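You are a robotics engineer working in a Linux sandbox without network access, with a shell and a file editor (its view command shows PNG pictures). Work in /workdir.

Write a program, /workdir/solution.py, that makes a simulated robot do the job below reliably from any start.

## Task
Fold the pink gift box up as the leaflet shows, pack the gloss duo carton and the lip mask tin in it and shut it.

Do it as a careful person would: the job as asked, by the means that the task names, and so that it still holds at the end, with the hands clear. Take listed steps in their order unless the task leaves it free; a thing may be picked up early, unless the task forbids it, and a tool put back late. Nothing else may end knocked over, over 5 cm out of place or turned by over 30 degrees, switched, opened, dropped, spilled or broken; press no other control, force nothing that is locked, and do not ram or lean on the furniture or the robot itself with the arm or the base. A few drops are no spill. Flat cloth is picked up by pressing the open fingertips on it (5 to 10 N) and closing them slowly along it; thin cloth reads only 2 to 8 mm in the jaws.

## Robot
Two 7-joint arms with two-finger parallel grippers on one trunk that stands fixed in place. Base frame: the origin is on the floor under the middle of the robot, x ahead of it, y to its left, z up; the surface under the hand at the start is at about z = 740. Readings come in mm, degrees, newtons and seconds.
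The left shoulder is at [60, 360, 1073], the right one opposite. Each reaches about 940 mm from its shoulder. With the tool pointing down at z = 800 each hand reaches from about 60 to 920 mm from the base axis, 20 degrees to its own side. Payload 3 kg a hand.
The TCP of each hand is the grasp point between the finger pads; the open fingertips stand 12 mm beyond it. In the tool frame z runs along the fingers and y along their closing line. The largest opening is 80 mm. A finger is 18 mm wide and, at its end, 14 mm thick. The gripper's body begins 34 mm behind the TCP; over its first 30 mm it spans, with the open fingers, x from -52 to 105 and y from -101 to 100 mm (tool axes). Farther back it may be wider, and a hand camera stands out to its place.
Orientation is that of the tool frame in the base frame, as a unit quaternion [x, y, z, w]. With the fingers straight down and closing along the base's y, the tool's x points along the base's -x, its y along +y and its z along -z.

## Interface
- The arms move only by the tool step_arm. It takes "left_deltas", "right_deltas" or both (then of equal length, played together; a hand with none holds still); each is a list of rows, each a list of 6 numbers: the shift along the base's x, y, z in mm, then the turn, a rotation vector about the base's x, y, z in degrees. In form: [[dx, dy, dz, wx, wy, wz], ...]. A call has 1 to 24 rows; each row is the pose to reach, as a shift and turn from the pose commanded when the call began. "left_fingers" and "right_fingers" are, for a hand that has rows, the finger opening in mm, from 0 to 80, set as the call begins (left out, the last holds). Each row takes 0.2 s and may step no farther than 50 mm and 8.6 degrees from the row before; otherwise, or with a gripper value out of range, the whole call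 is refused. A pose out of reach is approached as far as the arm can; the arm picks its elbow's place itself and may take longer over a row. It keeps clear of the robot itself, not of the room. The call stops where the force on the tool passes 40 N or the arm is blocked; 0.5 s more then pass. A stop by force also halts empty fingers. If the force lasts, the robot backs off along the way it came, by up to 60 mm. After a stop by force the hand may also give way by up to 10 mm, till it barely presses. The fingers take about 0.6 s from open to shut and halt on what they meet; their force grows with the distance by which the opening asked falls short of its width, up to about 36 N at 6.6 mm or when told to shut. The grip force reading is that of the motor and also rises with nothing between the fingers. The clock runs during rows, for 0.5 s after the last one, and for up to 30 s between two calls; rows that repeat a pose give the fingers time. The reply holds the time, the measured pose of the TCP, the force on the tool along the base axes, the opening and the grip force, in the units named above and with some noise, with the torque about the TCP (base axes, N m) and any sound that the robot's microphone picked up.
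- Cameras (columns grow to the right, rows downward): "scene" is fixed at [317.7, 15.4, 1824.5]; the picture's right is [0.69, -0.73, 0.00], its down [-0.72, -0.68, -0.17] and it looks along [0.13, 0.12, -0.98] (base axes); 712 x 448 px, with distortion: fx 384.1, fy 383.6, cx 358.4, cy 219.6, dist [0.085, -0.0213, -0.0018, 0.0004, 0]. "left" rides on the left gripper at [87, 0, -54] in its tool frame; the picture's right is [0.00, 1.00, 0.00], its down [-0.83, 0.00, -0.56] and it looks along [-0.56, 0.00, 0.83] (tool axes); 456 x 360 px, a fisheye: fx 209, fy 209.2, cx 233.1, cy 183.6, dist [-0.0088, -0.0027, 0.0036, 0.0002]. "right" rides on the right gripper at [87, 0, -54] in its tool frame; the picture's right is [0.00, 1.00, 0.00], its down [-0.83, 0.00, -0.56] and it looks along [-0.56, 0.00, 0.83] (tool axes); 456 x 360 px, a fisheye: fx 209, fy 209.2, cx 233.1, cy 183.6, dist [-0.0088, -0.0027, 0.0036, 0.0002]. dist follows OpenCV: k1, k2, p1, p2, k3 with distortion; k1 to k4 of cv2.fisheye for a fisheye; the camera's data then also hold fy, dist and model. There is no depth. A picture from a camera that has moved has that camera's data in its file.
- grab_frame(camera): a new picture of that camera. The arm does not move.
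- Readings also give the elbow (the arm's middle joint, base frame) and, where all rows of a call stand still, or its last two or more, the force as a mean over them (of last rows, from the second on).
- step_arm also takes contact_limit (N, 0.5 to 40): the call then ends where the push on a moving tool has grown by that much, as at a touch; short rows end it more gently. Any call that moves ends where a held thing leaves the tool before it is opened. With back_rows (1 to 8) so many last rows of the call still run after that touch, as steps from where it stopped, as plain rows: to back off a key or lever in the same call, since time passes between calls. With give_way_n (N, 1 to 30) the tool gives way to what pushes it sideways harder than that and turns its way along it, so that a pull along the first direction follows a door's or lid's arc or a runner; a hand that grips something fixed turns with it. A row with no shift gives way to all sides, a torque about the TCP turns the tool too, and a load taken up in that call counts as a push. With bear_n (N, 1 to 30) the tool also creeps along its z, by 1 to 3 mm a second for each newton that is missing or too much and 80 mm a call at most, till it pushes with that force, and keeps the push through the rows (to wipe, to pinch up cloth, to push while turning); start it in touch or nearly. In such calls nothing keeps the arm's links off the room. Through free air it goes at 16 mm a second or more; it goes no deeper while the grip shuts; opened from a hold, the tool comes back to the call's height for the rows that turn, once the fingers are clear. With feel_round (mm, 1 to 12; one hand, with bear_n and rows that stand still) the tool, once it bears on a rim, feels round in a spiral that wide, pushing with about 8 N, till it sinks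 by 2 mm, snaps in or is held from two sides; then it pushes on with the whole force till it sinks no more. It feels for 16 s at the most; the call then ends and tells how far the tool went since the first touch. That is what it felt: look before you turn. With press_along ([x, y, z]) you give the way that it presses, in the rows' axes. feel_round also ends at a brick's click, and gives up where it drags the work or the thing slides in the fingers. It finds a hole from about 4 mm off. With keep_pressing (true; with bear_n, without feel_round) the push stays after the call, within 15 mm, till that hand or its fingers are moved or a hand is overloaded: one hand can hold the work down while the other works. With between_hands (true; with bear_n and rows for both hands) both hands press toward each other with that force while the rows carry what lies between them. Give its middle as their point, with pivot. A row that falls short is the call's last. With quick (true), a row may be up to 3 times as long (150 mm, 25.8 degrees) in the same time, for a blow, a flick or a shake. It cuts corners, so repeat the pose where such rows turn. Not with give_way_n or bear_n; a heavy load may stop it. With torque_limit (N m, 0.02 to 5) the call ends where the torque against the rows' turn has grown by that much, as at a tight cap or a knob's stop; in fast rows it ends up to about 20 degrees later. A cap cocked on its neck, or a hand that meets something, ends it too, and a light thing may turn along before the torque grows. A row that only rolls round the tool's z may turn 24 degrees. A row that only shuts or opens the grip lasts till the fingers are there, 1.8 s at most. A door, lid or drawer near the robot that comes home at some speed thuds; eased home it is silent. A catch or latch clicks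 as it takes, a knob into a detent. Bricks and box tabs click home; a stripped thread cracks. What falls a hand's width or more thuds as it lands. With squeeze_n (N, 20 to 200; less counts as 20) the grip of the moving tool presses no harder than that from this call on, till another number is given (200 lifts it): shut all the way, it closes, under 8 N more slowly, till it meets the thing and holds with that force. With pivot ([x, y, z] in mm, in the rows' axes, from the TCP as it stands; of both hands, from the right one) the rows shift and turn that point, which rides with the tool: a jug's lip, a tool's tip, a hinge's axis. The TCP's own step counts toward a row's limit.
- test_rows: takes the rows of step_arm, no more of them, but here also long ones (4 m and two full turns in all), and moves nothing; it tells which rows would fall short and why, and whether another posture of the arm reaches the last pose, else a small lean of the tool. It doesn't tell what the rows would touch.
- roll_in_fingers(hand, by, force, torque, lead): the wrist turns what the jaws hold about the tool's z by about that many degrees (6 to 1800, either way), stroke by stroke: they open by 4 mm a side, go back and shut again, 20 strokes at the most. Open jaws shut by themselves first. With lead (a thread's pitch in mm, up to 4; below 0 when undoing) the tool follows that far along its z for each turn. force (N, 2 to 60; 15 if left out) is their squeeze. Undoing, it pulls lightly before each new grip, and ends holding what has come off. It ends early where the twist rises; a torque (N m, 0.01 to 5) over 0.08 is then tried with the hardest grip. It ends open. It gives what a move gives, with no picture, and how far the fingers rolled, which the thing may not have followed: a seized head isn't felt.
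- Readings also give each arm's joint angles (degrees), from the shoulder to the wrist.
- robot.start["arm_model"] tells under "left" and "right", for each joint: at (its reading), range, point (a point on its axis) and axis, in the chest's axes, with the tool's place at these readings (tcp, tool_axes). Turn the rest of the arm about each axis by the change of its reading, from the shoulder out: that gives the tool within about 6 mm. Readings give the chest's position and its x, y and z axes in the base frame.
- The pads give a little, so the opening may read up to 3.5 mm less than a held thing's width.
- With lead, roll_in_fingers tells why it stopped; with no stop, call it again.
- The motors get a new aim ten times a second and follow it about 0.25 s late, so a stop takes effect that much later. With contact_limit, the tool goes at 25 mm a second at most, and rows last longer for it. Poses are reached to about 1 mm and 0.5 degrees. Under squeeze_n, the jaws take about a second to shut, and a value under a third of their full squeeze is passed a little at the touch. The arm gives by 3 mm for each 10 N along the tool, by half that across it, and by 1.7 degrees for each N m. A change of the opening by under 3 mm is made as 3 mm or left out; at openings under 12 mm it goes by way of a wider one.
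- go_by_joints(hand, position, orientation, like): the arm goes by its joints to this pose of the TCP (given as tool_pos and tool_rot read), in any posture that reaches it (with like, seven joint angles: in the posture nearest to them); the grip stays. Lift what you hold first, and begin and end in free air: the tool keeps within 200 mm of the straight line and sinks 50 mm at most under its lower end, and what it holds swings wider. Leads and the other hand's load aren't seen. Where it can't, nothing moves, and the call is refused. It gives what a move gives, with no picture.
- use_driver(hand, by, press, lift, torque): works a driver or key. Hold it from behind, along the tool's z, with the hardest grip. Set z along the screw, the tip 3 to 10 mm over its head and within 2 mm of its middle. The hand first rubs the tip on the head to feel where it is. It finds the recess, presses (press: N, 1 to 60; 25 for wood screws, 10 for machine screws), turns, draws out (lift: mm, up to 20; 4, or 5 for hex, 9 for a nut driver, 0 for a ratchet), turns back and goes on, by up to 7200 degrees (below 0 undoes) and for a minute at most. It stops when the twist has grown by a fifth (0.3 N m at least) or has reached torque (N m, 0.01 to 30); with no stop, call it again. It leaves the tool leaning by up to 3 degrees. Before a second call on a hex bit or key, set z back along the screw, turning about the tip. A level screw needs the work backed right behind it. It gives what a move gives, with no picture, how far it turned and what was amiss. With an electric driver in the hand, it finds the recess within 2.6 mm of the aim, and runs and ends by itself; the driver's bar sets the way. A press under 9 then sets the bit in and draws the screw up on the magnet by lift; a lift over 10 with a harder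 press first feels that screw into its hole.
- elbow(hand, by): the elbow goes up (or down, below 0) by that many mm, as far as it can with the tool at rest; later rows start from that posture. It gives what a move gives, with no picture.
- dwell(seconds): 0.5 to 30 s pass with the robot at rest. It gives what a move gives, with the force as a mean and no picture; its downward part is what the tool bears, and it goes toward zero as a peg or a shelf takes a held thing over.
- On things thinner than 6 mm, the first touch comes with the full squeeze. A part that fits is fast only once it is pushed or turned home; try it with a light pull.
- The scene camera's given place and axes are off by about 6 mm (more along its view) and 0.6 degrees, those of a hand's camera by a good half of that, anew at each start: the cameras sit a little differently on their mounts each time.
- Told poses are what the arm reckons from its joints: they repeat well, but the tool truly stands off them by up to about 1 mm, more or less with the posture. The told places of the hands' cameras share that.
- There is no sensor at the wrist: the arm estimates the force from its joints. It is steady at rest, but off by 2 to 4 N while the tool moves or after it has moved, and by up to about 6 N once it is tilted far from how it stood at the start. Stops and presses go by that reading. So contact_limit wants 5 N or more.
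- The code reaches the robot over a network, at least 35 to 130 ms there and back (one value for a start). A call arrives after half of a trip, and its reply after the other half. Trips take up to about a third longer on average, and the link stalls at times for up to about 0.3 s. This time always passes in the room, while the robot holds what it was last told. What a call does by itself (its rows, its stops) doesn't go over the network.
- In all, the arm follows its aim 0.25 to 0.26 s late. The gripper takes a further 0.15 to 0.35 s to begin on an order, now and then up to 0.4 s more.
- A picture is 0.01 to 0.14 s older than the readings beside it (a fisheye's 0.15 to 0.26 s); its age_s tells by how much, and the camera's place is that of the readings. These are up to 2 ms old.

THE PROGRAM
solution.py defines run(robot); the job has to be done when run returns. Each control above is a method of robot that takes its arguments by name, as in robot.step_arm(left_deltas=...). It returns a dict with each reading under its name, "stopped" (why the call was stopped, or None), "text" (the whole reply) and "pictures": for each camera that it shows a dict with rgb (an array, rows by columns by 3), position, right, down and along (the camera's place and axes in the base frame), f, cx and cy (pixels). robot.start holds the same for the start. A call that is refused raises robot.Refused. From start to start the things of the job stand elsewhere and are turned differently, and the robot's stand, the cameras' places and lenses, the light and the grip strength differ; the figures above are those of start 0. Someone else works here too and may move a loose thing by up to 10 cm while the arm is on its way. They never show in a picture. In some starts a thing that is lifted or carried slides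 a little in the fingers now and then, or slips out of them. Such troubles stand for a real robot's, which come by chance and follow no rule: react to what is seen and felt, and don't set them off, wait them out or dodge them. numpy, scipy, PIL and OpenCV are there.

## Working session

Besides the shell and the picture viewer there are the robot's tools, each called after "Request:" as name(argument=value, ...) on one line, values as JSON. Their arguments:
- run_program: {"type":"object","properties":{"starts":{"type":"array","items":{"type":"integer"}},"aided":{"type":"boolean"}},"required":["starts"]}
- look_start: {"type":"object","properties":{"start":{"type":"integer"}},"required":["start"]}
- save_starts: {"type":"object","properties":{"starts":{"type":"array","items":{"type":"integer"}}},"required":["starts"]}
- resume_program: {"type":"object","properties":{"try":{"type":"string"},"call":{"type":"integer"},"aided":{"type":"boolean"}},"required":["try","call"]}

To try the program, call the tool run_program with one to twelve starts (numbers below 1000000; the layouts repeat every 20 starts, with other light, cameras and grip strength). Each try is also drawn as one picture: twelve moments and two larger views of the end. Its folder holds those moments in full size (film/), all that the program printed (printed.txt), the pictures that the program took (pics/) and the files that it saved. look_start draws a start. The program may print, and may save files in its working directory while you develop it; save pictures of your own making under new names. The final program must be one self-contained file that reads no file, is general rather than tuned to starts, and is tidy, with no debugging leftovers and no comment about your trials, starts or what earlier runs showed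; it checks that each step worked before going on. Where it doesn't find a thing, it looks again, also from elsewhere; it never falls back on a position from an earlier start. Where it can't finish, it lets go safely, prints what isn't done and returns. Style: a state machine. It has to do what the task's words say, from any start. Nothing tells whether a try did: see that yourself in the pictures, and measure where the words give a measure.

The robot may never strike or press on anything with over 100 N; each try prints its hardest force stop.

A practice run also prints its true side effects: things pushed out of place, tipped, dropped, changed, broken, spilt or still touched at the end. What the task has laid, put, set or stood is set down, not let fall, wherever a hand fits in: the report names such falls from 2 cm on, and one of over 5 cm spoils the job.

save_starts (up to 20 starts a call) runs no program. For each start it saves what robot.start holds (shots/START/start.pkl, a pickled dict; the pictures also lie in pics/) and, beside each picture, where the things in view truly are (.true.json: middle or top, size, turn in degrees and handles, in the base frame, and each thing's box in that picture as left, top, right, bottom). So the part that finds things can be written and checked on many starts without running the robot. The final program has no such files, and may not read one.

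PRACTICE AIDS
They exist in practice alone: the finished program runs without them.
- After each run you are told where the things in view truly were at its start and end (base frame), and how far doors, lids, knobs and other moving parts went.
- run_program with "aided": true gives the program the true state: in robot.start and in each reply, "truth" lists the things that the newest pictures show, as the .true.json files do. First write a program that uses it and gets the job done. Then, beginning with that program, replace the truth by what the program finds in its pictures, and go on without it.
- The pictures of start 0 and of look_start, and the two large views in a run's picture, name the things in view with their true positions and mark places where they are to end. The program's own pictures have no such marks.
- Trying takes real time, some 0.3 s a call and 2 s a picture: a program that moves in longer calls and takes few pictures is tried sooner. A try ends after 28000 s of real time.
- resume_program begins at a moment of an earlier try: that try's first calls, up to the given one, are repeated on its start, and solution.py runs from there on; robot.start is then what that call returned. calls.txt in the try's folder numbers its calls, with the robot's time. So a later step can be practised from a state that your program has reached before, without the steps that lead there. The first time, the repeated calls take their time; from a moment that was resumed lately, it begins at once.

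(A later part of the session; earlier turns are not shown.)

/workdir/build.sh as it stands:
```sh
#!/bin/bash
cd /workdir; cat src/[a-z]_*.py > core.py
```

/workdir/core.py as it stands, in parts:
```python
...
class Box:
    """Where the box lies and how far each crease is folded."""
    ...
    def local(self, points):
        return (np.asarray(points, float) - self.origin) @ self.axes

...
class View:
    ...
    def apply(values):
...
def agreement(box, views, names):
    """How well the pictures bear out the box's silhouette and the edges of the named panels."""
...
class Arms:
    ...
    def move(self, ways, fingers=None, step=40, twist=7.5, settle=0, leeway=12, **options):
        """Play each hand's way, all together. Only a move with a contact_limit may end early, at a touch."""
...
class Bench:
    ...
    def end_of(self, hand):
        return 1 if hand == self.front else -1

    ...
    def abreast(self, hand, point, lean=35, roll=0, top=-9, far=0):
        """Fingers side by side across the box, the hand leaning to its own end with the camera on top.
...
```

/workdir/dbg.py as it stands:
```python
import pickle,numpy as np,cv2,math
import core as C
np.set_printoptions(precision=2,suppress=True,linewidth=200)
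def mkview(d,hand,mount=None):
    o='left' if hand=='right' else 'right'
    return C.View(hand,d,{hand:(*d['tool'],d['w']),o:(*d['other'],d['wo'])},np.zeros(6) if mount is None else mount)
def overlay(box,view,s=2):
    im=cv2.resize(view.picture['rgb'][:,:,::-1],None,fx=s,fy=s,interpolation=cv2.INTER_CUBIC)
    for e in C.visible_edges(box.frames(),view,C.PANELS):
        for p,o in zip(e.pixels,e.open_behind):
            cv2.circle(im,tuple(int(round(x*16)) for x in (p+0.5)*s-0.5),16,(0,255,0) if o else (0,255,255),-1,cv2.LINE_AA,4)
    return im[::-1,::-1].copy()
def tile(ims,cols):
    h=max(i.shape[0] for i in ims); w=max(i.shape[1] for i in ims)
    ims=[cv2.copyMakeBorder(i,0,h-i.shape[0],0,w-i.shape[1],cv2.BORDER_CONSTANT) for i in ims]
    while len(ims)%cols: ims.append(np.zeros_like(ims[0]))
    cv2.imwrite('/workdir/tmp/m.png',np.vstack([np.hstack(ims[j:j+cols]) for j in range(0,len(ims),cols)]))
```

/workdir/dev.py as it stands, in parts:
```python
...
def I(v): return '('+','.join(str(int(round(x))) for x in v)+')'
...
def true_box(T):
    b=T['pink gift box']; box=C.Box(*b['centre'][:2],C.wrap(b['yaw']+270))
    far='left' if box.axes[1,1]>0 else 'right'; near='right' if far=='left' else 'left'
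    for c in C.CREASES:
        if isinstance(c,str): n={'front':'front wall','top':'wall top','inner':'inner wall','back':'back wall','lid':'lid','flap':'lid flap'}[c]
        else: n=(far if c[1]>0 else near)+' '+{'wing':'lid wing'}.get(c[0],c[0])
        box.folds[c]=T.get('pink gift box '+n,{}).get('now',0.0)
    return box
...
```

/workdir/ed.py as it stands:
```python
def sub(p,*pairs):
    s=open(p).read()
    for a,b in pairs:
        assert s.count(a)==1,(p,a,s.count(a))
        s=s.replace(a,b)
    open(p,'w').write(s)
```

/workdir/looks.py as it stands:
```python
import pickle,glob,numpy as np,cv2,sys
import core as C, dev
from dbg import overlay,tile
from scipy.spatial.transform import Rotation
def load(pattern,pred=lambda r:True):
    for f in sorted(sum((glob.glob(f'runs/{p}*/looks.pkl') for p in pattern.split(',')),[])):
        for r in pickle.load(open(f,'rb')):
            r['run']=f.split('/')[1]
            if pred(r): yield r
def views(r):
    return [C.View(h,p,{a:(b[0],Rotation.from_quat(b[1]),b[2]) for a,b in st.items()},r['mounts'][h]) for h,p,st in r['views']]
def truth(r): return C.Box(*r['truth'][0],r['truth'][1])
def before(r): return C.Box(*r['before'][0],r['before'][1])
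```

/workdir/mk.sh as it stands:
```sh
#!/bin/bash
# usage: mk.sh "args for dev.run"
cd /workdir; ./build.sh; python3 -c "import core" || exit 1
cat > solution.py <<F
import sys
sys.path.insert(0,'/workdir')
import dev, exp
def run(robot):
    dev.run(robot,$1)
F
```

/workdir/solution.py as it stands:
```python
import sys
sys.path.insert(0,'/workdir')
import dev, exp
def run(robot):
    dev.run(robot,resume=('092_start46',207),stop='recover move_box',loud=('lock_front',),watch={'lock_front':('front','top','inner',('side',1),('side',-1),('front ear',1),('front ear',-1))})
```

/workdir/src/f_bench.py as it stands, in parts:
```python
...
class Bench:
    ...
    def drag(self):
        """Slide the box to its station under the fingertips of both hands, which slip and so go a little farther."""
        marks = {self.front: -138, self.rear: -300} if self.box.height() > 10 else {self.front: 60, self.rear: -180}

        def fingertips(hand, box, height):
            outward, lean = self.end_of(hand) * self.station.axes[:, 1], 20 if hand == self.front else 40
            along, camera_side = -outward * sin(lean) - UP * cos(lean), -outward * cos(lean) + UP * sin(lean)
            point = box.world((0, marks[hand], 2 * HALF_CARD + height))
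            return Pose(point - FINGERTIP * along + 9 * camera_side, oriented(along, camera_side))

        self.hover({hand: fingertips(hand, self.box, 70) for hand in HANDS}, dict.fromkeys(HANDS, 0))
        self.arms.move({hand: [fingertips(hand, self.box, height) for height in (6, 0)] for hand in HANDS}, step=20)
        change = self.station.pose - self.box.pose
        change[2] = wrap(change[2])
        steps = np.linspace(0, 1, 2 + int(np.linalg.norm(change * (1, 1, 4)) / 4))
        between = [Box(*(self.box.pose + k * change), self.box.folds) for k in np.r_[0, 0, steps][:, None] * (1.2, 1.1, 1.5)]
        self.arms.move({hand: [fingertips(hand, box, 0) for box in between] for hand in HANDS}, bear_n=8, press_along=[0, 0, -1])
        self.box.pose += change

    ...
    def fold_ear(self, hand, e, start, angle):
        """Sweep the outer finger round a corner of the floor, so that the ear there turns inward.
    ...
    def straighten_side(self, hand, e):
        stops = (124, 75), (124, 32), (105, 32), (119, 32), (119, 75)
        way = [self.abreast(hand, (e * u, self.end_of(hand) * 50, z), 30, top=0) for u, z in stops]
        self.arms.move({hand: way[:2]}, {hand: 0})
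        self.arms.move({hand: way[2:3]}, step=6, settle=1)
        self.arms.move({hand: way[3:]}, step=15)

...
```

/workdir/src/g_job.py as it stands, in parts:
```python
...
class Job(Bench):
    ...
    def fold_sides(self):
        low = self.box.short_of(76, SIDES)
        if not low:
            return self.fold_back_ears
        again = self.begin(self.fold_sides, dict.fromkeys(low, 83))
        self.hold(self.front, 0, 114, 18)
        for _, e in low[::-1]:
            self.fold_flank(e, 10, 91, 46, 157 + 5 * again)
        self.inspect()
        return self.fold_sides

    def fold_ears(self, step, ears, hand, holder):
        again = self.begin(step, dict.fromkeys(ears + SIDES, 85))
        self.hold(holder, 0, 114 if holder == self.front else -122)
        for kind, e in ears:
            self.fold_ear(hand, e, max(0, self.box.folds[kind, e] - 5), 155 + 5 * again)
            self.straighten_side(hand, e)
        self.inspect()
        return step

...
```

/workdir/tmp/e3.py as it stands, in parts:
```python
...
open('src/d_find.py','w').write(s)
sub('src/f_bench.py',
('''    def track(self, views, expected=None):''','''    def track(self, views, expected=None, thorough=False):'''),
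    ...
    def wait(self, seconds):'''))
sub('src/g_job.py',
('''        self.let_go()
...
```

Request:
resume_program(try="092_start46", call=207, aided=true)

```text
start 46: the program ran to its end; ended at 367 s after 33 calls; force stops 1, the hardest at 47 N; side effects: gift box inner is still touched; gift box back is still touched; picture: runs/093_start46/film.png
truly, at the start (base frame, mm): pink gift box middle [612.0, -70.0, 741.0], turned 28.0 degrees; gloss duo carton middle [612.0, 358.0, 749.0], turned 161.0 degrees; pink gift box inside top [611.0, -69.0, 743.0], turned 28.0 degrees; lip mask tin middle [535.0, -373.0, 749.0], turned -109.0 degrees; pink gift box right lid wing middle [606.0, 161.0, 741.0], turned to 0.0 degrees (shut 90.0, open 0.0); pink gift box lid middle [516.0, 108.0, 741.0], turned to 0.0 degrees (shut 90.0, open 0.0); pink gift box right back ear middle [663.0, 75.0, 741.0], turned to 0.0 degrees (shut 90.0, open 0.0); pink gift box lid flap middle [471.0, 192.0, 741.0], turned to 0.0 degrees (shut 90.0, open 0.0); pink gift box back wall middle [563.0, 21.0, 741.0], turned to -0.0 degrees (shut 90.0, open 0.0); pink gift box left front ear middle [563.0, -219.0, 741.0], turned to -0.0 degrees (shut 90.0, open 0.0); pink gift box left side middle [512.0, -125.0, 741.0], turned to 0.0 degrees (shut 90.0, open 0.0); pink gift box left lid wing middle [423.0, 62.0, 741.0], turned to 0.0 degrees (shut 90.0, open 0.0); pink gift box right side middle [713.0, -16.0, 741.0], turned to 0.0 degrees (shut 90.0, open 0.0); pink gift box left back ear middle [463.0, -33.0, 741.0], turned to 0.0 degrees (shut 90.0, open 0.0); gift box leaflet middle [901.0, 99.0, 873.0], turned -95.0 degrees; pink gift box front wall middle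 [662.0, -162.0, 741.0], turned to -0.0 degrees (shut 90.0, open 0.0)
truly, at the end (base frame, mm): pink gift box middle [536.0, -28.0, 741.0], turned -1.0 degrees; gloss duo carton middle [612.0, 358.0, 749.0], turned 161.0 degrees; pink gift box inside top [536.0, -26.0, 743.0], turned -1.0 degrees; lip mask tin middle [536.0, -407.0, 749.0], turned -109.0 degrees; pink gift box inner wall middle [535.0, -82.0, 783.0], turned to 7.7 degrees (shut 90.0, open 0.0); pink gift box wall top middle [534.0, -107.0, 786.0], turned to 93.9 degrees (shut 90.0, open 0.0); pink gift box back wall middle [537.0, 77.0, 741.0], turned to -0.0 degrees (shut 90.0, open 0.0); pink gift box front wall middle [534.0, -110.0, 764.0], turned to 87.8 degrees (shut 90.0, open 0.0); pink gift box right front ear middle [597.0, -100.0, 763.0], turned to 103.5 degrees (shut 90.0, open 0.0); pink gift box left front ear middle [472.0, -102.0, 764.0], turned to 95.0 degrees (shut 90.0, open 0.0); pink gift box right back ear middle [602.0, 52.0, 763.0], turned to 85.3 degrees (shut 90.0, open 0.0); pink gift box left back ear middle [471.0, 54.0, 764.0], turned to 84.2 degrees (shut 90.0, open 0.0); pink gift box lid middle [539.0, 176.0, 742.0], turned to 0.1 degrees (shut 90.0, open 0.0); pink gift box right side middle [626.0, -29.0, 764.0], turned to 91.7 degrees (shut 90.0, open 0.0); pink gift box left side middle [444.0, -26.0, 764.0], turned to 90.4 degrees (shut 90.0, open 0.0); pink gift box right lid wing middle [643.0, 177.0, 742.0], turned to 0.3 degrees (shut 90.0, open 0.0)
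truly, parts that move: pink gift box right lid wing turns from 90 (shut) to 0 (open) degrees: 0 at the start, 0 to 0.3 on the way, 0.3 at the end; pink gift box lid turns from 90 (shut) to 0 (open) degrees: 0 at the start, -0.3 to 0.6 on the way, 0.1 at the end; pink gift box right back ear turns from 90 (shut) to 0 (open) degrees: 0 at the start, -13.1 to 148 on the way, 85.3 at the end; pink gift box lid flap turns from 90 (shut) to 0 (open) degrees: 0 at the start, 0 to 0.2 on the way, 0.2 at the end; pink gift box back wall turns from 90 (shut) to 0 (open) degrees: -0 at the start, -1 to 0.6 on the way, -0 at the end; pink gift box left front ear turns from 90 (shut) to 0 (open) degrees: -0 at the start, -22.2 to 149.3 on the way, 95 at the end; pink gift box left side turns from 90 (shut) to 0 (open) degrees: 0 at the start, 0 to 146.1 on the way, 90.4 at the end; pink gift box left lid wing turns from 90 (shut) to 0 (open) degrees: 0 at the start, 0 to 0.2 on the way, 0.2 at the end
[207] t=341 lock_front (534,-29,-91)
     208 F (28,185,152) (3,-1,-2) w80 g0 L (1,-114,83) (-3,-2,1) w60 g0 F=44 T=64 I=2 sf=77 sn=84 fef=85 fen=86 (0,1) t0
  212 err[0.1 1.  0.2] moved 0  2s
     213 L (1,-116,14) (-2,-2,2) w60 g0 F=44 T=64 I=2 sf=77 sn=84 fef=85 fen=86 (0,1) t0
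     216 L (1,-116,8) (-3,-2,11) w60 g1 F=44 T=64 I=2 sf=77 sn=84 fef=85 fen=86 (0,1) t0
     219 L (1,-116,8) (-6,-3,20) w60 g0 F=44 T=64 I=2 sf=77 sn=84 fef=85 fen=86 (0,1) t0
     222 L (1,-116,8) (-7,-3,25) w60 g0 F=44 T=64 I=2 sf=77 sn=84 fef=85 fen=86 (0,1) t0
     227 F (-1,150,47) (1,-2,-1) w50 g0 F=44 T=64 I=2 sf=77 sn=84 fef=85 fen=86 (0,1) t0
     230 F (-1,63,49) (1,4,-2) w51 g2 F=88 T=70 I=2 sf=79 sn=84 fef=110 fen=99 (0,1) t0
     233 F (-1,67,47) (0,1,-1) w43 g2 F=88 T=73 I=3 sf=80 sn=85 fef=109 fen=98 (0,1) t0
   # 236 ['stopped in row 17 (right hand): the force on the tool passed its limit at 47 N (the readings are fro']
     236 F (2,61,42) (0,1,4) w42 g0 L (2,-117,9) (-2,-2,6) w60 g0 F=88 T=94 I=8 sf=92 sn=90 fef=104 fen=95 (2,-1) t0
!! 238 lock_front: the arm stopped in row 17 (right hand): the force on the tool passed its limit at 47 N (the readings are from  [626]
     238 F=88 T=94 I=8 sf=92 sn=90 fef=104 fen=95 (2,-1) t0
Trouble at 'lock_front': the arm stopped in row 17 (right hand): the force on the tool passed its limit at 47 N (th
[240] t=366 recover (534,-29,-91)
```

```bash
cd /workdir && grep -h "wn=\|wf=" runs/092*/log.txt runs/082*/log.txt | grep -v " P=\| B=" | grep "wn=[89]" | grep -o "wn=.*" | tr '\n' '|'; grep -n "^\[" runs/092_start46/log.txt | head -12 | tr '\n' ' '; cat > /tmp/v.py <<'E'
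from looks import *
ims=[]
for r in load('092_start44',lambda r:r['n']==287):
    vs=views(r)
    for b in (C.Box(*r['after'][0],r['after'][1]),):
        ims+=[overlay(b,v,1.5) for v in vs]
    b=C.Box(*r['after'][0],r['after'][1])
    for a in range(84,124,3):
        b.folds['wing',1]=a; print(a,[round(C.agreement(b,[v],[('wing',1)]),1) for v in vs],end='; ')
tile(ims,2)
E
./py /tmp/v.py
```

```text
wn=94/93 wf=94/94|wn=89/88 wf=96/97|wn=93/93 wf=96/96|wn=91/91 wf=97/96|wn=93/94 wf=112/96|wn=93/92 wf=95/95|wn=93/94 wf=113/96|wn=93/93 wf=96/95|wn=92/92 wf=96/96|wn=94/95 wf=111/96|wn=92/91 wf=96/96|wn=93/94 wf=110/95|wn=92/92 wf=96/96|wn=91/91 wf=96/96|wn=92/92 wf=95/95|wn=94/94 wf=113/97|wn=93/92 wf=96/96|wn=93/92 wf=96/96|1:[0] t=0 survey (0,0,90) 2:[15] t=15 clear_goods (613,-69,-61) 3:[37] t=52 move_box (612,-69,-61) 7:[62] t=89 start_sides (524,-30,-89) 9:[73] t=106 fold_sides (530,-33,-90) 11:[98] t=150 fold_back_ears (531,-33,-91) 13:[124] t=198 fold_front_ears (532,-33,-91) 15:[150] t=247 start_roll (532,-33,-91) 17:[168] t=276 crease_roll (533,-30,-91) 19:[187] t=307 raise_front (534,-30,-91) 21:[207] t=341 lock_front (534,-29,-91) 25:[221] t=365 recover (534,-29,-91) 84 [np.float32(1162.9), np.float32(2060.2)]; 87 [np.float32(1167.8), np.float32(2070.4)]; 90 [np.float32(1170.6), np.float32(2085.0)]; 93 [np.float32(1170.3), np.float32(2101.5)]; 96 [np.float32(1167.9), np.float32(2112.4)]; 99 [np.float32(1169.8), np.float32(2112.3)]; 102 [np.float32(1170.6), np.float32(2117.7)]; 105 [np.float32(1170.6), np.float32(2114.5)]; 108 [np.float32(1170.6), np.float32(2114.5)]; 111 [np.float32(1170.6), np.float32(2123.1)]; 114 [np.float32(1180.6), np.float32(2122.4)]; 117 [np.float32(1180.2), np.float32(2121.8)]; 120 [np.float32(1179.8), np.float32(2121.1)]; 123 [np.float32(1178.9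), np.float32(2120.4)]; 
```

View /workdir/tmp/m.png

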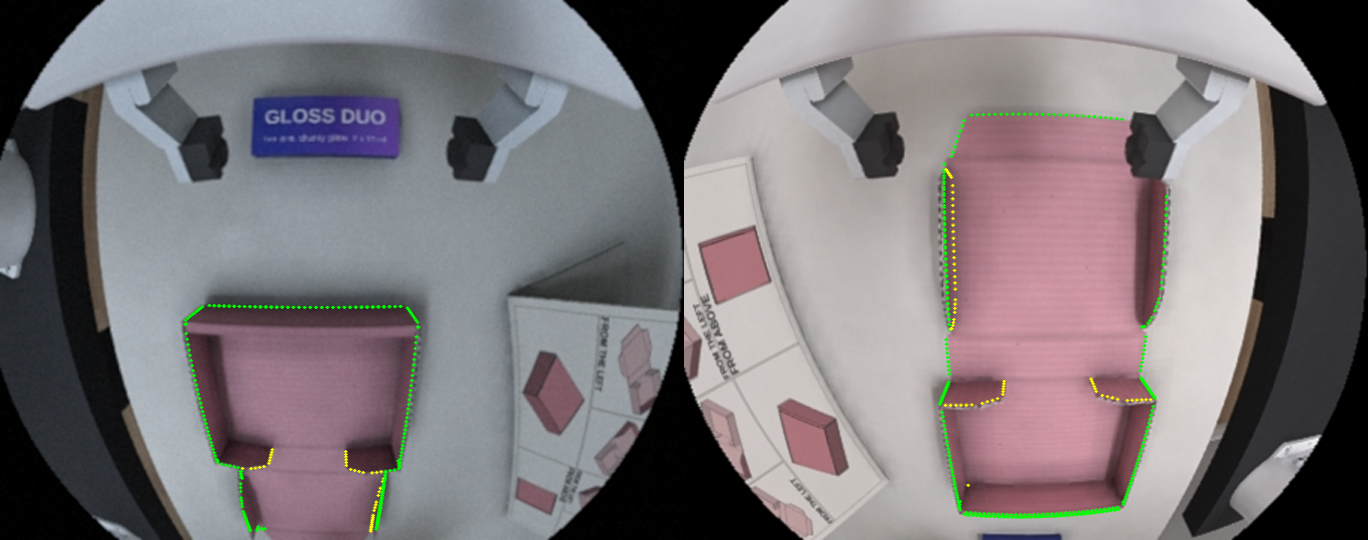

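```bash
cd /workdir && cat > /tmp/e1.py <<'E'
from ed import sub
sub('src/g_job.py',
('''            self.fold_ear(hand, e, max(0, self.box.folds[kind, e] - 5), 155 + 5 * again)
            self.straighten_side(hand, e)
''','''            self.fold_ear(hand, e, max(0, self.box.folds[kind, e] - 5), 155 + 5 * again)
        for e in (NEAR, FAR):
            self.straighten_side(hand, e)
'''),
('''        if not low:
            return self.fold_flap
''','''        if not low:
            self.box.folds.update({wing: min(self.box.folds[wing], 96) for wing in WINGS})
            return self.fold_flap
'''))
sub('src/f_bench.py',
('''        self.arms.move({hand: [fingertips(hand, self.box, height) for height in (6, 0)] for hand in HANDS}, step=20)
''','''        self.arms.move({hand: [fingertips(hand, self.box, 6)] for hand in HANDS}, step=20, settle=1)
        self.arms.move({hand: [fingertips(hand, self.box, 0)] for hand in HANDS}, step=2)
'''))
E
./py /tmp/e1.py; ./mk.sh "resume=('092_start46',98),stop='move_box',loud=('lock_front',),watch={'lock_front':('front','top','inner',('side',1),('side',-1),('front ear',1),('front ear',-1))}"
```

```text
(no output)
```

Request:
resume_program(try="092_start46", call=98, aided=true)

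```text
start 46: the program ran to its end; ended at 438 s after 223 calls; force stops 1, the hardest at 44 N; side effects: none; picture: runs/094_start46/film.png
truly, at the start (base frame, mm): pink gift box middle [612.0, -70.0, 741.0], turned 28.0 degrees; gloss duo carton middle [612.0, 358.0, 749.0], turned 161.0 degrees; pink gift box inside top [611.0, -69.0, 743.0], turned 28.0 degrees; lip mask tin middle [535.0, -373.0, 749.0], turned -109.0 degrees; pink gift box right lid wing middle [606.0, 161.0, 741.0], turned to 0.0 degrees (shut 90.0, open 0.0); pink gift box lid middle [516.0, 108.0, 741.0], turned to 0.0 degrees (shut 90.0, open 0.0); pink gift box right back ear middle [663.0, 75.0, 741.0], turned to 0.0 degrees (shut 90.0, open 0.0); pink gift box lid flap middle [471.0, 192.0, 741.0], turned to 0.0 degrees (shut 90.0, open 0.0); pink gift box back wall middle [563.0, 21.0, 741.0], turned to -0.0 degrees (shut 90.0, open 0.0); pink gift box left front ear middle [563.0, -219.0, 741.0], turned to -0.0 degrees (shut 90.0, open 0.0); pink gift box left side middle [512.0, -125.0, 741.0], turned to 0.0 degrees (shut 90.0, open 0.0); pink gift box left lid wing middle [423.0, 62.0, 741.0], turned to 0.0 degrees (shut 90.0, open 0.0); pink gift box right side middle [713.0, -16.0, 741.0], turned to 0.0 degrees (shut 90.0, open 0.0); pink gift box left back ear middle [463.0, -33.0, 741.0], turned to 0.0 degrees (shut 90.0, open 0.0); gift box leaflet middle [901.0, 99.0, 873.0], turned -95.0 degrees; pink gift box front wall middle [662.0, -162.0, 741.0], turned to -0.0 degrees (shut 90.0, open 0.0)
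truly, at the end (base frame, mm): pink gift box middle [534.0, -17.0, 742.0], turned 0.0 degrees; gloss duo carton middle [612.0, 358.0, 749.0], turned 161.0 degrees; pink gift box inside top [534.0, -16.0, 743.0], turned 0.0 degrees; lip mask tin middle [536.0, -407.0, 749.0], turned -109.0 degrees; pink gift box wall top middle [534.0, -96.0, 787.0], turned to 81.1 degrees (shut 90.0, open 0.0); pink gift box lid flap middle [536.0, 281.0, 742.0], turned to 0.1 degrees (shut 90.0, open 0.0); pink gift box lid middle [536.0, 186.0, 741.0], turned to 0.0 degrees (shut 90.0, open 0.0); pink gift box front wall middle [534.0, -99.0, 764.0], turned to 89.4 degrees (shut 90.0, open 0.0); pink gift box right front ear middle [597.0, -96.0, 765.0], turned to 89.6 degrees (shut 90.0, open 0.0); pink gift box inner wall middle [534.0, -92.0, 765.0], turned to 97.9 degrees (shut 90.0, open 0.0); pink gift box right lid wing middle [640.0, 188.0, 742.0], turned to 0.3 degrees (shut 90.0, open 0.0); pink gift box left lid wing middle [432.0, 190.0, 742.0], turned to 0.2 degrees (shut 90.0, open 0.0); pink gift box back wall middle [535.0, 87.0, 742.0], turned to -0.0 degrees (shut 90.0, open 0.0); pink gift box right back ear middle [602.0, 63.0, 764.0], turned to 85.4 degrees (shut 90.0, open 0.0); pink gift box right side middle [626.0, -18.0, 764.0], turned to 88.8 degrees (shut 90.0, open 0.0); pink gift box left back ear middle [468.0, 64.0, 764.0], turned to 84.0 degrees (shut 90.0, open 0.0)
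truly, parts that move: pink gift box right lid wing turns from 90 (shut) to 0 (open) degrees: 0 at the start, 0 to 0.3 on the way, 0.3 at the end; pink gift box lid turns from 90 (shut) to 0 (open) degrees: 0 at the start, -0.3 to 1 on the way, 0 at the end; pink gift box right back ear turns from 90 (shut) to 0 (open) degrees: 0 at the start, -13.1 to 148.2 on the way, 85.4 at the end; pink gift box lid flap turns from 90 (shut) to 0 (open) degrees: 0 at the start, 0 to 0.2 on the way, 0.1 at the end; pink gift box back wall turns from 90 (shut) to 0 (open) degrees: -0 at the start, -1 to 0.3 on the way, -0 at the end; pink gift box left front ear turns from 90 (shut) to 0 (open) degrees: -0 at the start, -22.2 to 149.2 on the way, 89.6 at the end; pink gift box left side turns from 90 (shut) to 0 (open) degrees: 0 at the start, 0 to 146.1 on the way, 88.8 at the end; pink gift box left lid wing turns from 90 (shut) to 0 (open) degrees: 0 at the start, 0 to 0.2 on the way, 0.2 at the end
-28,-91)
  246 err[0.9 0.9 0.5] moved 12 F=51/51 T=76/76 I=4/3 sn=85/90 sf=83/82 5s
[246] t=376 lock_front (534,-16,-91)
     247 F (27,196,150) (0,-1,-3) w80 g0 L (0,-114,82) (-3,0,1) w60 g0 F=51 T=76 I=3 sf=82 sn=84 fef=86 fen=86 (-1,1) t0
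     252 L (1,-115,13) (-1,-1,0) w60 g0 F=51 T=76 I=3 sf=82 sn=84 fef=86 fen=86 (0,1) t0
     255 L (1,-115,9) (-6,-1,11) w60 g1 F=51 T=76 I=3 sf=82 sn=84 fef=86 fen=86 (0,1) t0
     258 L (1,-115,9) (-9,-1,20) w60 g0 F=51 T=76 I=3 sf=82 sn=84 fef=86 fen=86 (1,1) t0
     261 F=51 T=76 I=3 sf=82 sn=84 fef=86 fen=86 (1,1) t0
     266 F (-2,150,44) (0,0,0) w50 g0 F=51 T=76 I=3 sf=82 sn=84 fef=86 fen=86 (0,1) t0
     269 F (-2,63,45) (1,3,-2) w51 g2 F=87 T=75 I=3 sf=83 sn=84 fef=104 fen=100 (0,1) t0
     272 F (-2,66,44) (1,1,-2) w42 g2 F=88 T=76 I=4 sf=84 sn=85 fef=103 fen=100 (0,1) t0
     275 F (-2,62,20) (0,2,5) w42 g1 F=91 T=98 I=31 sf=90 sn=90 fef=92 fen=92 (0,1) t0
     278 F (-2,69,19) (-1,-5,2) w42 g2 F=90 T=98 I=38 sf=90 sn=90 fef=90 fen=90 (0,1) t0
     281 F (-2,70,19) (-2,-4,2) w27 g3 F=90 T=98 I=49 sf=90 sn=90 fef=90 fen=90 (0,1) t0
   # 284 ['stopped in row 7 (right hand): the held thing left the toolasured ']
     284 F (-2,70,9) (-1,-1,2) w26 g3 L (2,-115,9) (-1,-1,3) w60 g0 F=90 T=98 I=57 sf=90 sn=90 fef=90 fen=90 (0,1) t0
   # 287 ['stopped in row 3 (right hand): the held thing left the toolasured ']
     287 F=90 T=98 I=57 sf=90 sn=90 fef=90 fen=90 (0,2) t0
     290 L (2,-115,8) (-2,-1,23) w60 g0 F=90 T=98 I=58 sf=90 sn=90 fef=90 fen=90 (0,2) t0
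     293 F (-1,72,9) (-2,-2,8) w23 g24 F=89 T=94 I=65 sf=90 sn=90 fef=90 fen=90 (0,2) t0
     296 F (-1,75,10) (-4,4,8) w16 g24 F=89 T=77 I=92 sf=88 sn=88 fef=90 fen=90 (0,2) t0
     299 F (-1,75,10) (-2,-2,4) w16 g24 F=90 T=75 I=94 sf=88 sn=88 fef=90 fen=90 (0,2) t0
     302 F (0,77,10) (-3,8,9) w12 g24 F=90 T=70 I=107 sf=88 sn=88 fef=90 fen=90 (0,1) t0
     305 F (0,78,9) (-2,5,5) w10 g25 F=90 T=69 I=109 sf=88 sn=88 fef=90 fen=90 (0,1) t0
   # 308 ['heard: click, click']
     308 F (0,81,8) (-2,8,5) w12 g24 F=91 T=81 I=100 sf=89 sn=89 fef=90 fen=90 (0,1) t0
     311 F (0,79,8) (-1,4,1) w9 g24 F=90 T=81 I=100 sf=89 sn=89 fef=90 fen=90 (0,1) t0
     314 F (-1,78,8) (-1,1,-1) w40 g0 F=89 T=81 I=98 sf=89 sn=89 fef=90 fen=90 (1,1) t0
     317 F (29,184,151) (1,-1,-2) w80 g0 L (31,-254,151) (-3,-1,2) w80 g0 F=89 T=81 I=98 sf=89 sn=89 fef=90 fen=90 (0,1) t0
  321 err[ 0.9  0.7 -0.1] moved 2 F=88/89 T=67/81 I=97/98 sn=90/89 sf=90/89
[321] t=438 move_box (535,-16,-90)
```

```bash
cd /workdir && sed -n '1,/recover/p' runs/094_start46/log.txt | cut -c1-170
```

```text
[98] t=150 fold_back_ears (531,-33,-91)
  124 err[0.9 0.6 0.5] moved 1 sn=81/80 ben=84/84 sf=77/77 bef=85/86
[124] t=199 fold_front_ears (531,-33,-91)
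  150 err[0.  1.1 0.7] moved 1 sn=85/84 fen=90/86 sf=78/78 fef=84/86
[150] t=248 start_roll (532,-33,-90)
  169 err[0.7 0.9 0.5] moved 2 F=1/0 T=17/18 I=3/2
[169] t=278 crease_roll (533,-30,-91)
  189 err[1.  1.  0.5] moved 0 F=3/1 T=76/79 I=4/3
[189] t=310 raise_front (533,-30,-91)
  209 err[0.2 0.6 0.4] moved 2 F=45/46 T=62/65
[209] t=345 lock_front (533,-28,-91)
     210 F (29,185,152) (3,-2,-2) w80 g0 L (0,-115,83) (-2,-2,1) w60 g0 F=46 T=65 I=2 sf=78 sn=84 fef=86 fen=86 (0,1) t0
     215 L (0,-115,14) (-2,0,1) w60 g0 F=46 T=65 I=2 sf=78 sn=84 fef=86 fen=86 (0,1) t0
     218 L (1,-115,9) (-3,-1,9) w60 g0 F=46 T=65 I=2 sf=78 sn=84 fef=86 fen=86 (0,1) t0
     221 L (1,-115,9) (-6,-2,20) w60 g0 F=46 T=65 I=2 sf=78 sn=84 fef=86 fen=86 (0,1) t0
     224 F=46 T=65 I=2 sf=78 sn=84 fef=86 fen=86 (0,1) t0
     229 F (-1,148,47) (1,0,-3) w50 g0 F=46 T=65 I=2 sf=78 sn=84 fef=86 fen=86 (0,1) t0
     232 F (0,63,48) (1,4,-2) w51 g2 F=89 T=70 I=2 sf=79 sn=84 fef=110 fen=101 (0,1) t0
     235 F (0,66,47) (4,2,-2) w43 g1 F=88 T=72 I=3 sf=81 sn=84 fef=109 fen=100 (0,1) t0
   # 238 ['stopped in row 17 (right hand): the force on the tool passed its limit at 44 N (the readings are fro']
     238 F (2,62,41) (1,0,4) w42 g0 L (2,-116,9) (-2,-2,5) w60 g0 F=89 T=93 I=8 sf=92 sn=90 fef=104 fen=96 (2,0) t0
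!! 240 lock_front: the arm stopped in row 17 (right hand): the force on the tool passed its limit at 44 N (the readings are from  [626]
     240 F=89 T=93 I=8 sf=92 sn=90 fef=104 fen=96 (2,0) t0
[242] t=370 recover (533,-28,-91)
```

```bash
cd /workdir && ./mk.sh "resume=('092_start46',98),stop='start_roll',loud=('fold_back_ears','fold_front_ears'),watch={'fold_back_ears':(('side',1),('side',-1),('back ear',1),('back ear',-1)),'fold_front_ears':(('side',1),('side',-1),('front ear',1),('front ear',-1))}"
```

```text
(no output)
```

Request:
resume_program(try="092_start46", call=98, aided=true)

```text
start 46: the program ran to its end; ended at 257 s after 132 calls; force stops 0; side effects: none; picture: runs/095_start46/film.png
truly, at the start (base frame, mm): pink gift box middle [612.0, -70.0, 741.0], turned 28.0 degrees; gloss duo carton middle [612.0, 358.0, 749.0], turned 161.0 degrees; pink gift box inside top [611.0, -69.0, 743.0], turned 28.0 degrees; lip mask tin middle [535.0, -373.0, 749.0], turned -109.0 degrees; pink gift box right lid wing middle [606.0, 161.0, 741.0], turned to 0.0 degrees (shut 90.0, open 0.0); pink gift box lid middle [516.0, 108.0, 741.0], turned to 0.0 degrees (shut 90.0, open 0.0); pink gift box right back ear middle [663.0, 75.0, 741.0], turned to 0.0 degrees (shut 90.0, open 0.0); pink gift box lid flap middle [471.0, 192.0, 741.0], turned to 0.0 degrees (shut 90.0, open 0.0); pink gift box back wall middle [563.0, 21.0, 741.0], turned to -0.0 degrees (shut 90.0, open 0.0); pink gift box left front ear middle [563.0, -219.0, 741.0], turned to -0.0 degrees (shut 90.0, open 0.0); pink gift box left side middle [512.0, -125.0, 741.0], turned to 0.0 degrees (shut 90.0, open 0.0); pink gift box left lid wing middle [423.0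, 62.0, 741.0], turned to 0.0 degrees (shut 90.0, open 0.0); pink gift box right side middle [713.0, -16.0, 741.0], turned to 0.0 degrees (shut 90.0, open 0.0); pink gift box left back ear middle [463.0, -33.0, 741.0], turned to 0.0 degrees (shut 90.0, open 0.0); gift box leaflet middle [901.0, 99.0, 873.0], turned -95.0 degrees; pink gift box front wall middle [662.0, -162.0, 741.0], turned to -0.0 degrees (shut 90.0, open 0.0)
truly, at the end (base frame, mm): pink gift box middle [531.0, -34.0, 742.0], turned -1.0 degrees; gloss duo carton middle [612.0, 358.0, 749.0], turned 161.0 degrees; pink gift box inside top [531.0, -32.0, 743.0], turned -1.0 degrees; lip mask tin middle [536.0, -407.0, 749.0], turned -109.0 degrees; pink gift box lid flap middle [536.0, 264.0, 742.0], turned to 0.2 degrees (shut 90.0, open 0.0); pink gift box inner wall middle [528.0, -189.0, 742.0], turned to -0.0 degrees (shut 90.0, open 0.0); pink gift box lid middle [534.0, 169.0, 741.0], turned to 0.1 degrees (shut 90.0, open 0.0); pink gift box wall top middle [529.0, -164.0, 742.0], turned to 0.7 degrees (shut 90.0, open 0.0); pink gift box right front ear middle [596.0, -115.0, 768.0], turned to 86.1 degrees (shut 90.0, open 0.0); pink gift box front wall middle [529.0, -138.0, 742.0], turned to -0.0 degrees (shut 90.0, open 0.0); pink gift box right lid wing middle [638.0, 171.0, 742.0], turned to 0.3 degrees (shut 90.0, open 0.0); pink gift box left front ear middle [464.0, -113.0, 767.0], turned to 85.9 degrees (shut 90.0, open 0.0); pink gift box left lid wing middle [430.0, 174.0, 742.0], turned to 0.2 degrees (shut 90.0, open 0.0); pink gift box back wall middle [533.0, 70.0, 742.0], turned to -0.1 degrees (shut 90.0, open 0.0); pink gift box right back ear middle [602.0, 45.0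, 767.0], turned to 85.8 degrees (shut 90.0, open 0.0); pink gift box right side middle [626.0, -35.0, 764.0], turned to 82.0 degrees (shut 90.0, open 0.0)
truly, parts that move: pink gift box right lid wing turns from 90 (shut) to 0 (open) degrees: 0 at the start, 0 to 0.3 on the way, 0.3 at the end; pink gift box lid turns from 90 (shut) to 0 (open) degrees: 0 at the start, -0.1 to 0.5 on the way, 0.1 at the end; pink gift box right back ear turns from 90 (shut) to 0 (open) degrees: 0 at the start, -0.9 to 148 on the way, 85.8 at the end; pink gift box lid flap turns from 90 (shut) to 0 (open) degrees: 0 at the start, 0 to 0.2 on the way, 0.2 at the end; pink gift box back wall turns from 90 (shut) to 0 (open) degrees: -0 at the start, -0.1 to 0.8 on the way, -0.1 at the end; pink gift box left front ear turns from 90 (shut) to 0 (open) degrees: -0 at the start, -7.5 to 147.9 on the way, 85.9 at the end; pink gift box left side turns from 90 (shut) to 0 (open) degrees: 0 at the start, 0 to 92.3 on the way, 84 at the end; pink gift box left lid wing turns from 90 (shut) to 0 (open) degrees: 0 at the start, 0 to 0.2 on the way, 0.2 at the end
4) (-1,-2,0) w40 g0 sf=72 sn=73 bef=86 ben=146 (-1,1) t0
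     136 sf=72 sn=73 bef=86 ben=146 (-1,1) t0
     139 L (-26,-103,86) (-2,0,2) w40 g0 sf=72 sn=73 bef=86 ben=85 (-1,1) t0
     142 L (-123,-50,32) (-2,0,2) w0 g19 sf=72 sn=73 bef=86 ben=85 (-1,1) t0
     145 L (-105,-50,35) (-9,-2,7) w0 g19 sf=72 sn=92 bef=86 ben=85 (0,1) t0
     148 L (-118,-50,75) (-1,0,1) w0 g19 sf=72 sn=83 bef=86 ben=85 (0,1) t0
     151 L (125,-50,33) (-2,-2,2) w0 g18 sf=72 sn=83 bef=86 ben=85 (0,1) t0
     154 L (107,-49,35) (-1,0,5) w0 g19 sf=89 sn=83 bef=86 ben=85 (0,1) t0
     157 L (120,-49,75) (-1,-1,0) w0 g18 sf=77 sn=83 bef=86 ben=85 (0,1) t0
     160 F (29,184,152) (-1,-2,-4) w80 g0 L (32,-255,152) (-3,0,0) w80 g0 sf=77 sn=83 bef=86 ben=85 (0,1) t0
  164 err[-0.   0.9  0.4] moved 1 sn=84/83 ben=87/85 sf=77/77 bef=88/86
[164] t=202 fold_front_ears (531,-33,-91)
     165 F (30,183,152) (0,-1,-5) w80 g0 L (1,-115,83) (-2,-1,1) w60 g0 sf=77 sn=83 fef=-1 fen=-7 (0,1) t0
     170 L (1,-115,14) (-3,-2,0) w60 g0 sf=77 sn=83 fef=-1 fen=-7 (0,1) t0
     173 L (1,-115,9) (-4,-1,12) w60 g1 sf=77 sn=83 fef=-1 fen=-7 (0,1) t0
     176 L (1,-115,8) (-6,-2,20) w60 g0 sf=77 sn=83 fef=-1 fen=-7 (0,1) t0
     179 sf=77 sn=83 fef=-1 fen=-7 (0,1) t0
     184 F (89,121,11) (1,0,-3) w40 g0 sf=77 sn=83 fef=-1 fen=-7 (0,1) t0
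     187 F (35,44,24) (2,-1,-2) w40 g0 L (1,-115,8) (-7,-2,23) w60 g0 sf=70 sn=83 fef=148 fen=-7 (0,1) t0
     190 sf=70 sn=83 fef=148 fen=-7 (0,1) t0
     193 F (27,103,86) (1,0,-3) w40 g0 sf=70 sn=83 fef=86 fen=-7 (0,1) t0
     196 F (-90,121,11) (0,-1,-2) w40 g0 sf=70 sn=82 fef=86 fen=-7 (0,1) t0
     199 F (-37,44,24) (0,1,-2) w40 g0 sf=70 sn=74 fef=86 fen=148 (0,1) t1
     202 sf=70 sn=74 fef=86 fen=148 (0,1) t1
     205 F (-28,103,86) (0,1,-2) w40 g0 sf=70 sn=74 fef=86 fen=86 (0,1) t0
     208 F (-124,49,32) (1,-1,-2) w0 g19 sf=70 sn=74 fef=86 fen=86 (0,1) t0
     211 F (-108,50,33) (-6,0,2) w0 g19 L (2,-115,8) (-3,-1,22) w60 g0 sf=70 sn=92 fef=86 fen=86 (1,1) t0
     214 F (-119,50,75) (1,-1,-2) w0 g20 sf=70 sn=84 fef=86 fen=86 (1,1) t0
     217 F (123,50,32) (1,0,-3) w0 g19 sf=71 sn=84 fef=86 fen=86 (1,1) t0
     220 F (106,51,33) (7,0,0) w0 g19 sf=92 sn=84 fef=86 fen=86 (0,1) t0
     223 F (119,50,75) (0,1,-3) w0 g19 sf=82 sn=84 fef=86 fen=86 (0,1) t0
     226 F (30,184,152) (1,-1,-4) w80 g0 L (31,-255,152) (-3,-1,0) w80 g0 sf=82 sn=84 fef=86 fen=86 (0,1) t0
  230 err[0.7 1.1 0.3] moved 1 sn=85/84 fen=90/86 sf=83/82 fef=84/86
[230] t=256 start_roll (532,-33,-91)
```

```bash
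cd /workdir && cat > /tmp/e1.py <<'E'
from ed import sub
sub('src/f_bench.py',
('''        stops = (124, 75), (124, 32), (105, 32), (119, 32), (119, 75)
''','''        """Folding an ear bends its side wall outward; push the wall back till the ear meets the floor."""
        stops = (124, 75), (124, 32), (102, 32), (119, 32), (119, 75)
'''),
('''        self.arms.move({hand: way[2:3]}, step=6, settle=1)''','''        self.arms.move({hand: way[2:3]}, step=5, settle=3)'''))
E
./py /tmp/e1.py; ./mk.sh "resume=('092_start46',98),stop='move_box'"
```

```text
(no output)
```

Request:
resume_program(try="092_start46", call=98, aided=true)

```text
start 46: the program ran to its end; ended at 421 s after 150 calls; force stops 1, the hardest at 44 N; side effects: none; picture: runs/096_start46/film.png
truly, at the start (base frame, mm): pink gift box middle [612.0, -70.0, 741.0], turned 28.0 degrees; gloss duo carton middle [612.0, 358.0, 749.0], turned 161.0 degrees; pink gift box inside top [611.0, -69.0, 743.0], turned 28.0 degrees; lip mask tin middle [535.0, -373.0, 749.0], turned -109.0 degrees; pink gift box right lid wing middle [606.0, 161.0, 741.0], turned to 0.0 degrees (shut 90.0, open 0.0); pink gift box lid middle [516.0, 108.0, 741.0], turned to 0.0 degrees (shut 90.0, open 0.0); pink gift box right back ear middle [663.0, 75.0, 741.0], turned to 0.0 degrees (shut 90.0, open 0.0); pink gift box lid flap middle [471.0, 192.0, 741.0], turned to 0.0 degrees (shut 90.0, open 0.0); pink gift box back wall middle [563.0, 21.0, 741.0], turned to -0.0 degrees (shut 90.0, open 0.0); pink gift box left front ear middle [563.0, -219.0, 741.0], turned to -0.0 degrees (shut 90.0, open 0.0); pink gift box left side middle [512.0, -125.0, 741.0], turned to 0.0 degrees (shut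 90.0, open 0.0); pink gift box left lid wing middle [423.0, 62.0, 741.0], turned to 0.0 degrees (shut 90.0, open 0.0); pink gift box right side middle [713.0, -16.0, 741.0], turned to 0.0 degrees (shut 90.0, open 0.0); pink gift box left back ear middle [463.0, -33.0, 741.0], turned to 0.0 degrees (shut 90.0, open 0.0); gift box leaflet middle [901.0, 99.0, 873.0], turned -95.0 degrees; pink gift box front wall middle [662.0, -162.0, 741.0], turned to -0.0 degrees (shut 90.0, open 0.0)
truly, at the end (base frame, mm): pink gift box middle [536.0, -17.0, 742.0], turned -1.0 degrees; gloss duo carton middle [612.0, 358.0, 749.0], turned 161.0 degrees; pink gift box inside top [536.0, -15.0, 743.0], turned -1.0 degrees; lip mask tin middle [536.0, -407.0, 749.0], turned -109.0 degrees; pink gift box wall top middle [535.0, -96.0, 787.0], turned to 81.2 degrees (shut 90.0, open 0.0); pink gift box lid flap middle [542.0, 281.0, 742.0], turned to 0.1 degrees (shut 90.0, open 0.0); pink gift box lid middle [540.0, 186.0, 741.0], turned to 0.1 degrees (shut 90.0, open 0.0); pink gift box front wall middle [535.0, -99.0, 764.0], turned to 89.4 degrees (shut 90.0, open 0.0); pink gift box right front ear middle [598.0, -97.0, 765.0], turned to 89.6 degrees (shut 90.0, open 0.0); pink gift box inner wall middle [535.0, -92.0, 765.0], turned to 97.8 degrees (shut 90.0, open 0.0); pink gift box right lid wing middle [644.0, 187.0, 742.0], turned to 0.3 degrees (shut 90.0, open 0.0); pink gift box left lid wing middle [436.0, 191.0, 742.0], turned to 0.2 degrees (shut 90.0, open 0.0); pink gift box back wall middle [538.0, 87.0, 742.0], turned to -0.1 degrees (shut 90.0, open 0.0); pink gift box right back ear middle [604.0, 62.0, 764.0], turned to 85.3 degrees (shut 90.0, open 0.0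); pink gift box right side middle [628.0, -19.0, 764.0], turned to 88.8 degrees (shut 90.0, open 0.0); pink gift box left back ear middle [471.0, 65.0, 764.0], turned to 84.4 degrees (shut 90.0, open 0.0)
truly, parts that move: pink gift box right lid wing turns from 90 (shut) to 0 (open) degrees: 0 at the start, 0 to 0.3 on the way, 0.3 at the end; pink gift box lid turns from 90 (shut) to 0 (open) degrees: 0 at the start, 0 to 0.6 on the way, 0.1 at the end; pink gift box right back ear turns from 90 (shut) to 0 (open) degrees: 0 at the start, -0.9 to 148.1 on the way, 85.3 at the end; pink gift box lid flap turns from 90 (shut) to 0 (open) degrees: 0 at the start, 0 to 0.2 on the way, 0.1 at the end; pink gift box back wall turns from 90 (shut) to 0 (open) degrees: -0 at the start, -0.6 to 0.7 on the way, -0.1 at the end; pink gift box left front ear turns from 90 (shut) to 0 (open) degrees: -0 at the start, -7.5 to 149 on the way, 89.6 at the end; pink gift box left side turns from 90 (shut) to 0 (open) degrees: 0 at the start, 0 to 92.3 on the way, 88.8 at the end; pink gift box left lid wing turns from 90 (shut) to 0 (open) degrees: 0 at the start, 0 to 0.2 on the way, 0.2 at the end
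[98] t=150 fold_back_ears (531,-33,-91)
  123 err[0.1 0.6 0.2] moved 3 sn=85/84 ben=91/85 sf=79/78 bef=84/86
[123] t=198 fold_front_ears (532,-33,-91)
  149 err[0.6 1.  0.2] moved 1 sn=85/84 fen=90/86 sf=77/76 fef=90/86
[149] t=248 start_roll (534,-33,-91)
  167 err[0.4 0.9 0.1] moved 3 F=1/1 T=16/18 I=3/2
[167] t=277 crease_roll (534,-30,-91)
  186 err[0.3 1.2 0.1] moved 0 F=4/1 T=76/79 I=4/3
[186] t=308 raise_front (534,-30,-91)
  206 err[-0.   0.9 -0. ] moved 1 F=44/45 T=63/66
[206] t=341 lock_front (535,-28,-91)
   # 219 ['stopped in row 17 (right hand): the force on the tool passed its limit at 44 N (the readings are fro']
!! 219 lock_front: the arm stopped in row 17 (right hand): the force on the tool passed its limit at 44 N (the readings are from  [626]
     219 F (1,61,42) (-1,1,4) w42 g0 L (2,-116,9) (-1,-3,3) w60 g0
Trouble at 'lock_front': the arm stopped in row 17 (right hand): the force on the tool passed its limit at 44 N (th
[219] t=364 recover (535,-28,-91)
  223 err[0.2 1.2 0.2] moved 11 F=50/51 T=77/77 I=4/3 sn=85/84 sf=83/82 5s
[223] t=370 lock_front (536,-17,-91)
   # 243 ['heard: click, click']
  248 err[0.7 0.6 0.2] moved 1 F=88/89 T=67/81 I=97/98 sn=89/89 sf=90/89
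[248] t=421 move_box (537,-16,-91)
```

```bash
cd /workdir && cat > exp.py <<'E'
import dev, numpy as np, pickle
from core import *
class X(dev.Dev):
    def tell(self,hand,tag):
        P=self.arms.robot; P.grab_frame(camera='scene'); P.grab_frame(camera=hand); t=dev.true_box(P.truth); r=P.last
        p=np.array(r[hand+'_tool_pos'])+Rotation.from_quat(r[hand+'_tool_rot']).apply([0,0,12])
        return f"{tag}:sf{t.folds['side',1]:.1f} sn{t.folds['side',-1]:.1f} {dev.I(t.local(p))} {dev.I(np.array(r[hand+'_force'])@self.box.axes)} t{P.truth['pink gift box']['tilt']}"
    def straighten_side(self, hand, e):
        stops = (124, 75), (124, 32), (102, 32), (119, 32), (119, 75)
        way = [self.abreast(hand, (e * u, self.end_of(hand) * 50, z), 30, top=0) for u, z in stops]
        self.arms.move({hand: way[:2]}, {hand: 0}); a=self.tell(hand,'down')
        self.arms.move({hand: way[2:3]}, step=5, settle=3); b=self.tell(hand,'in')
        self.arms.move({hand: way[3:4]}, step=15); c=self.tell(hand,'out')
        self.arms.move({hand: way[4:]}, step=15); print(e,a,b,c,self.tell(hand,'up'))
E
./mk.sh "resume=('092_start46',98),stop='start_roll',cls=exp.X"
```

```text
(no output)
```

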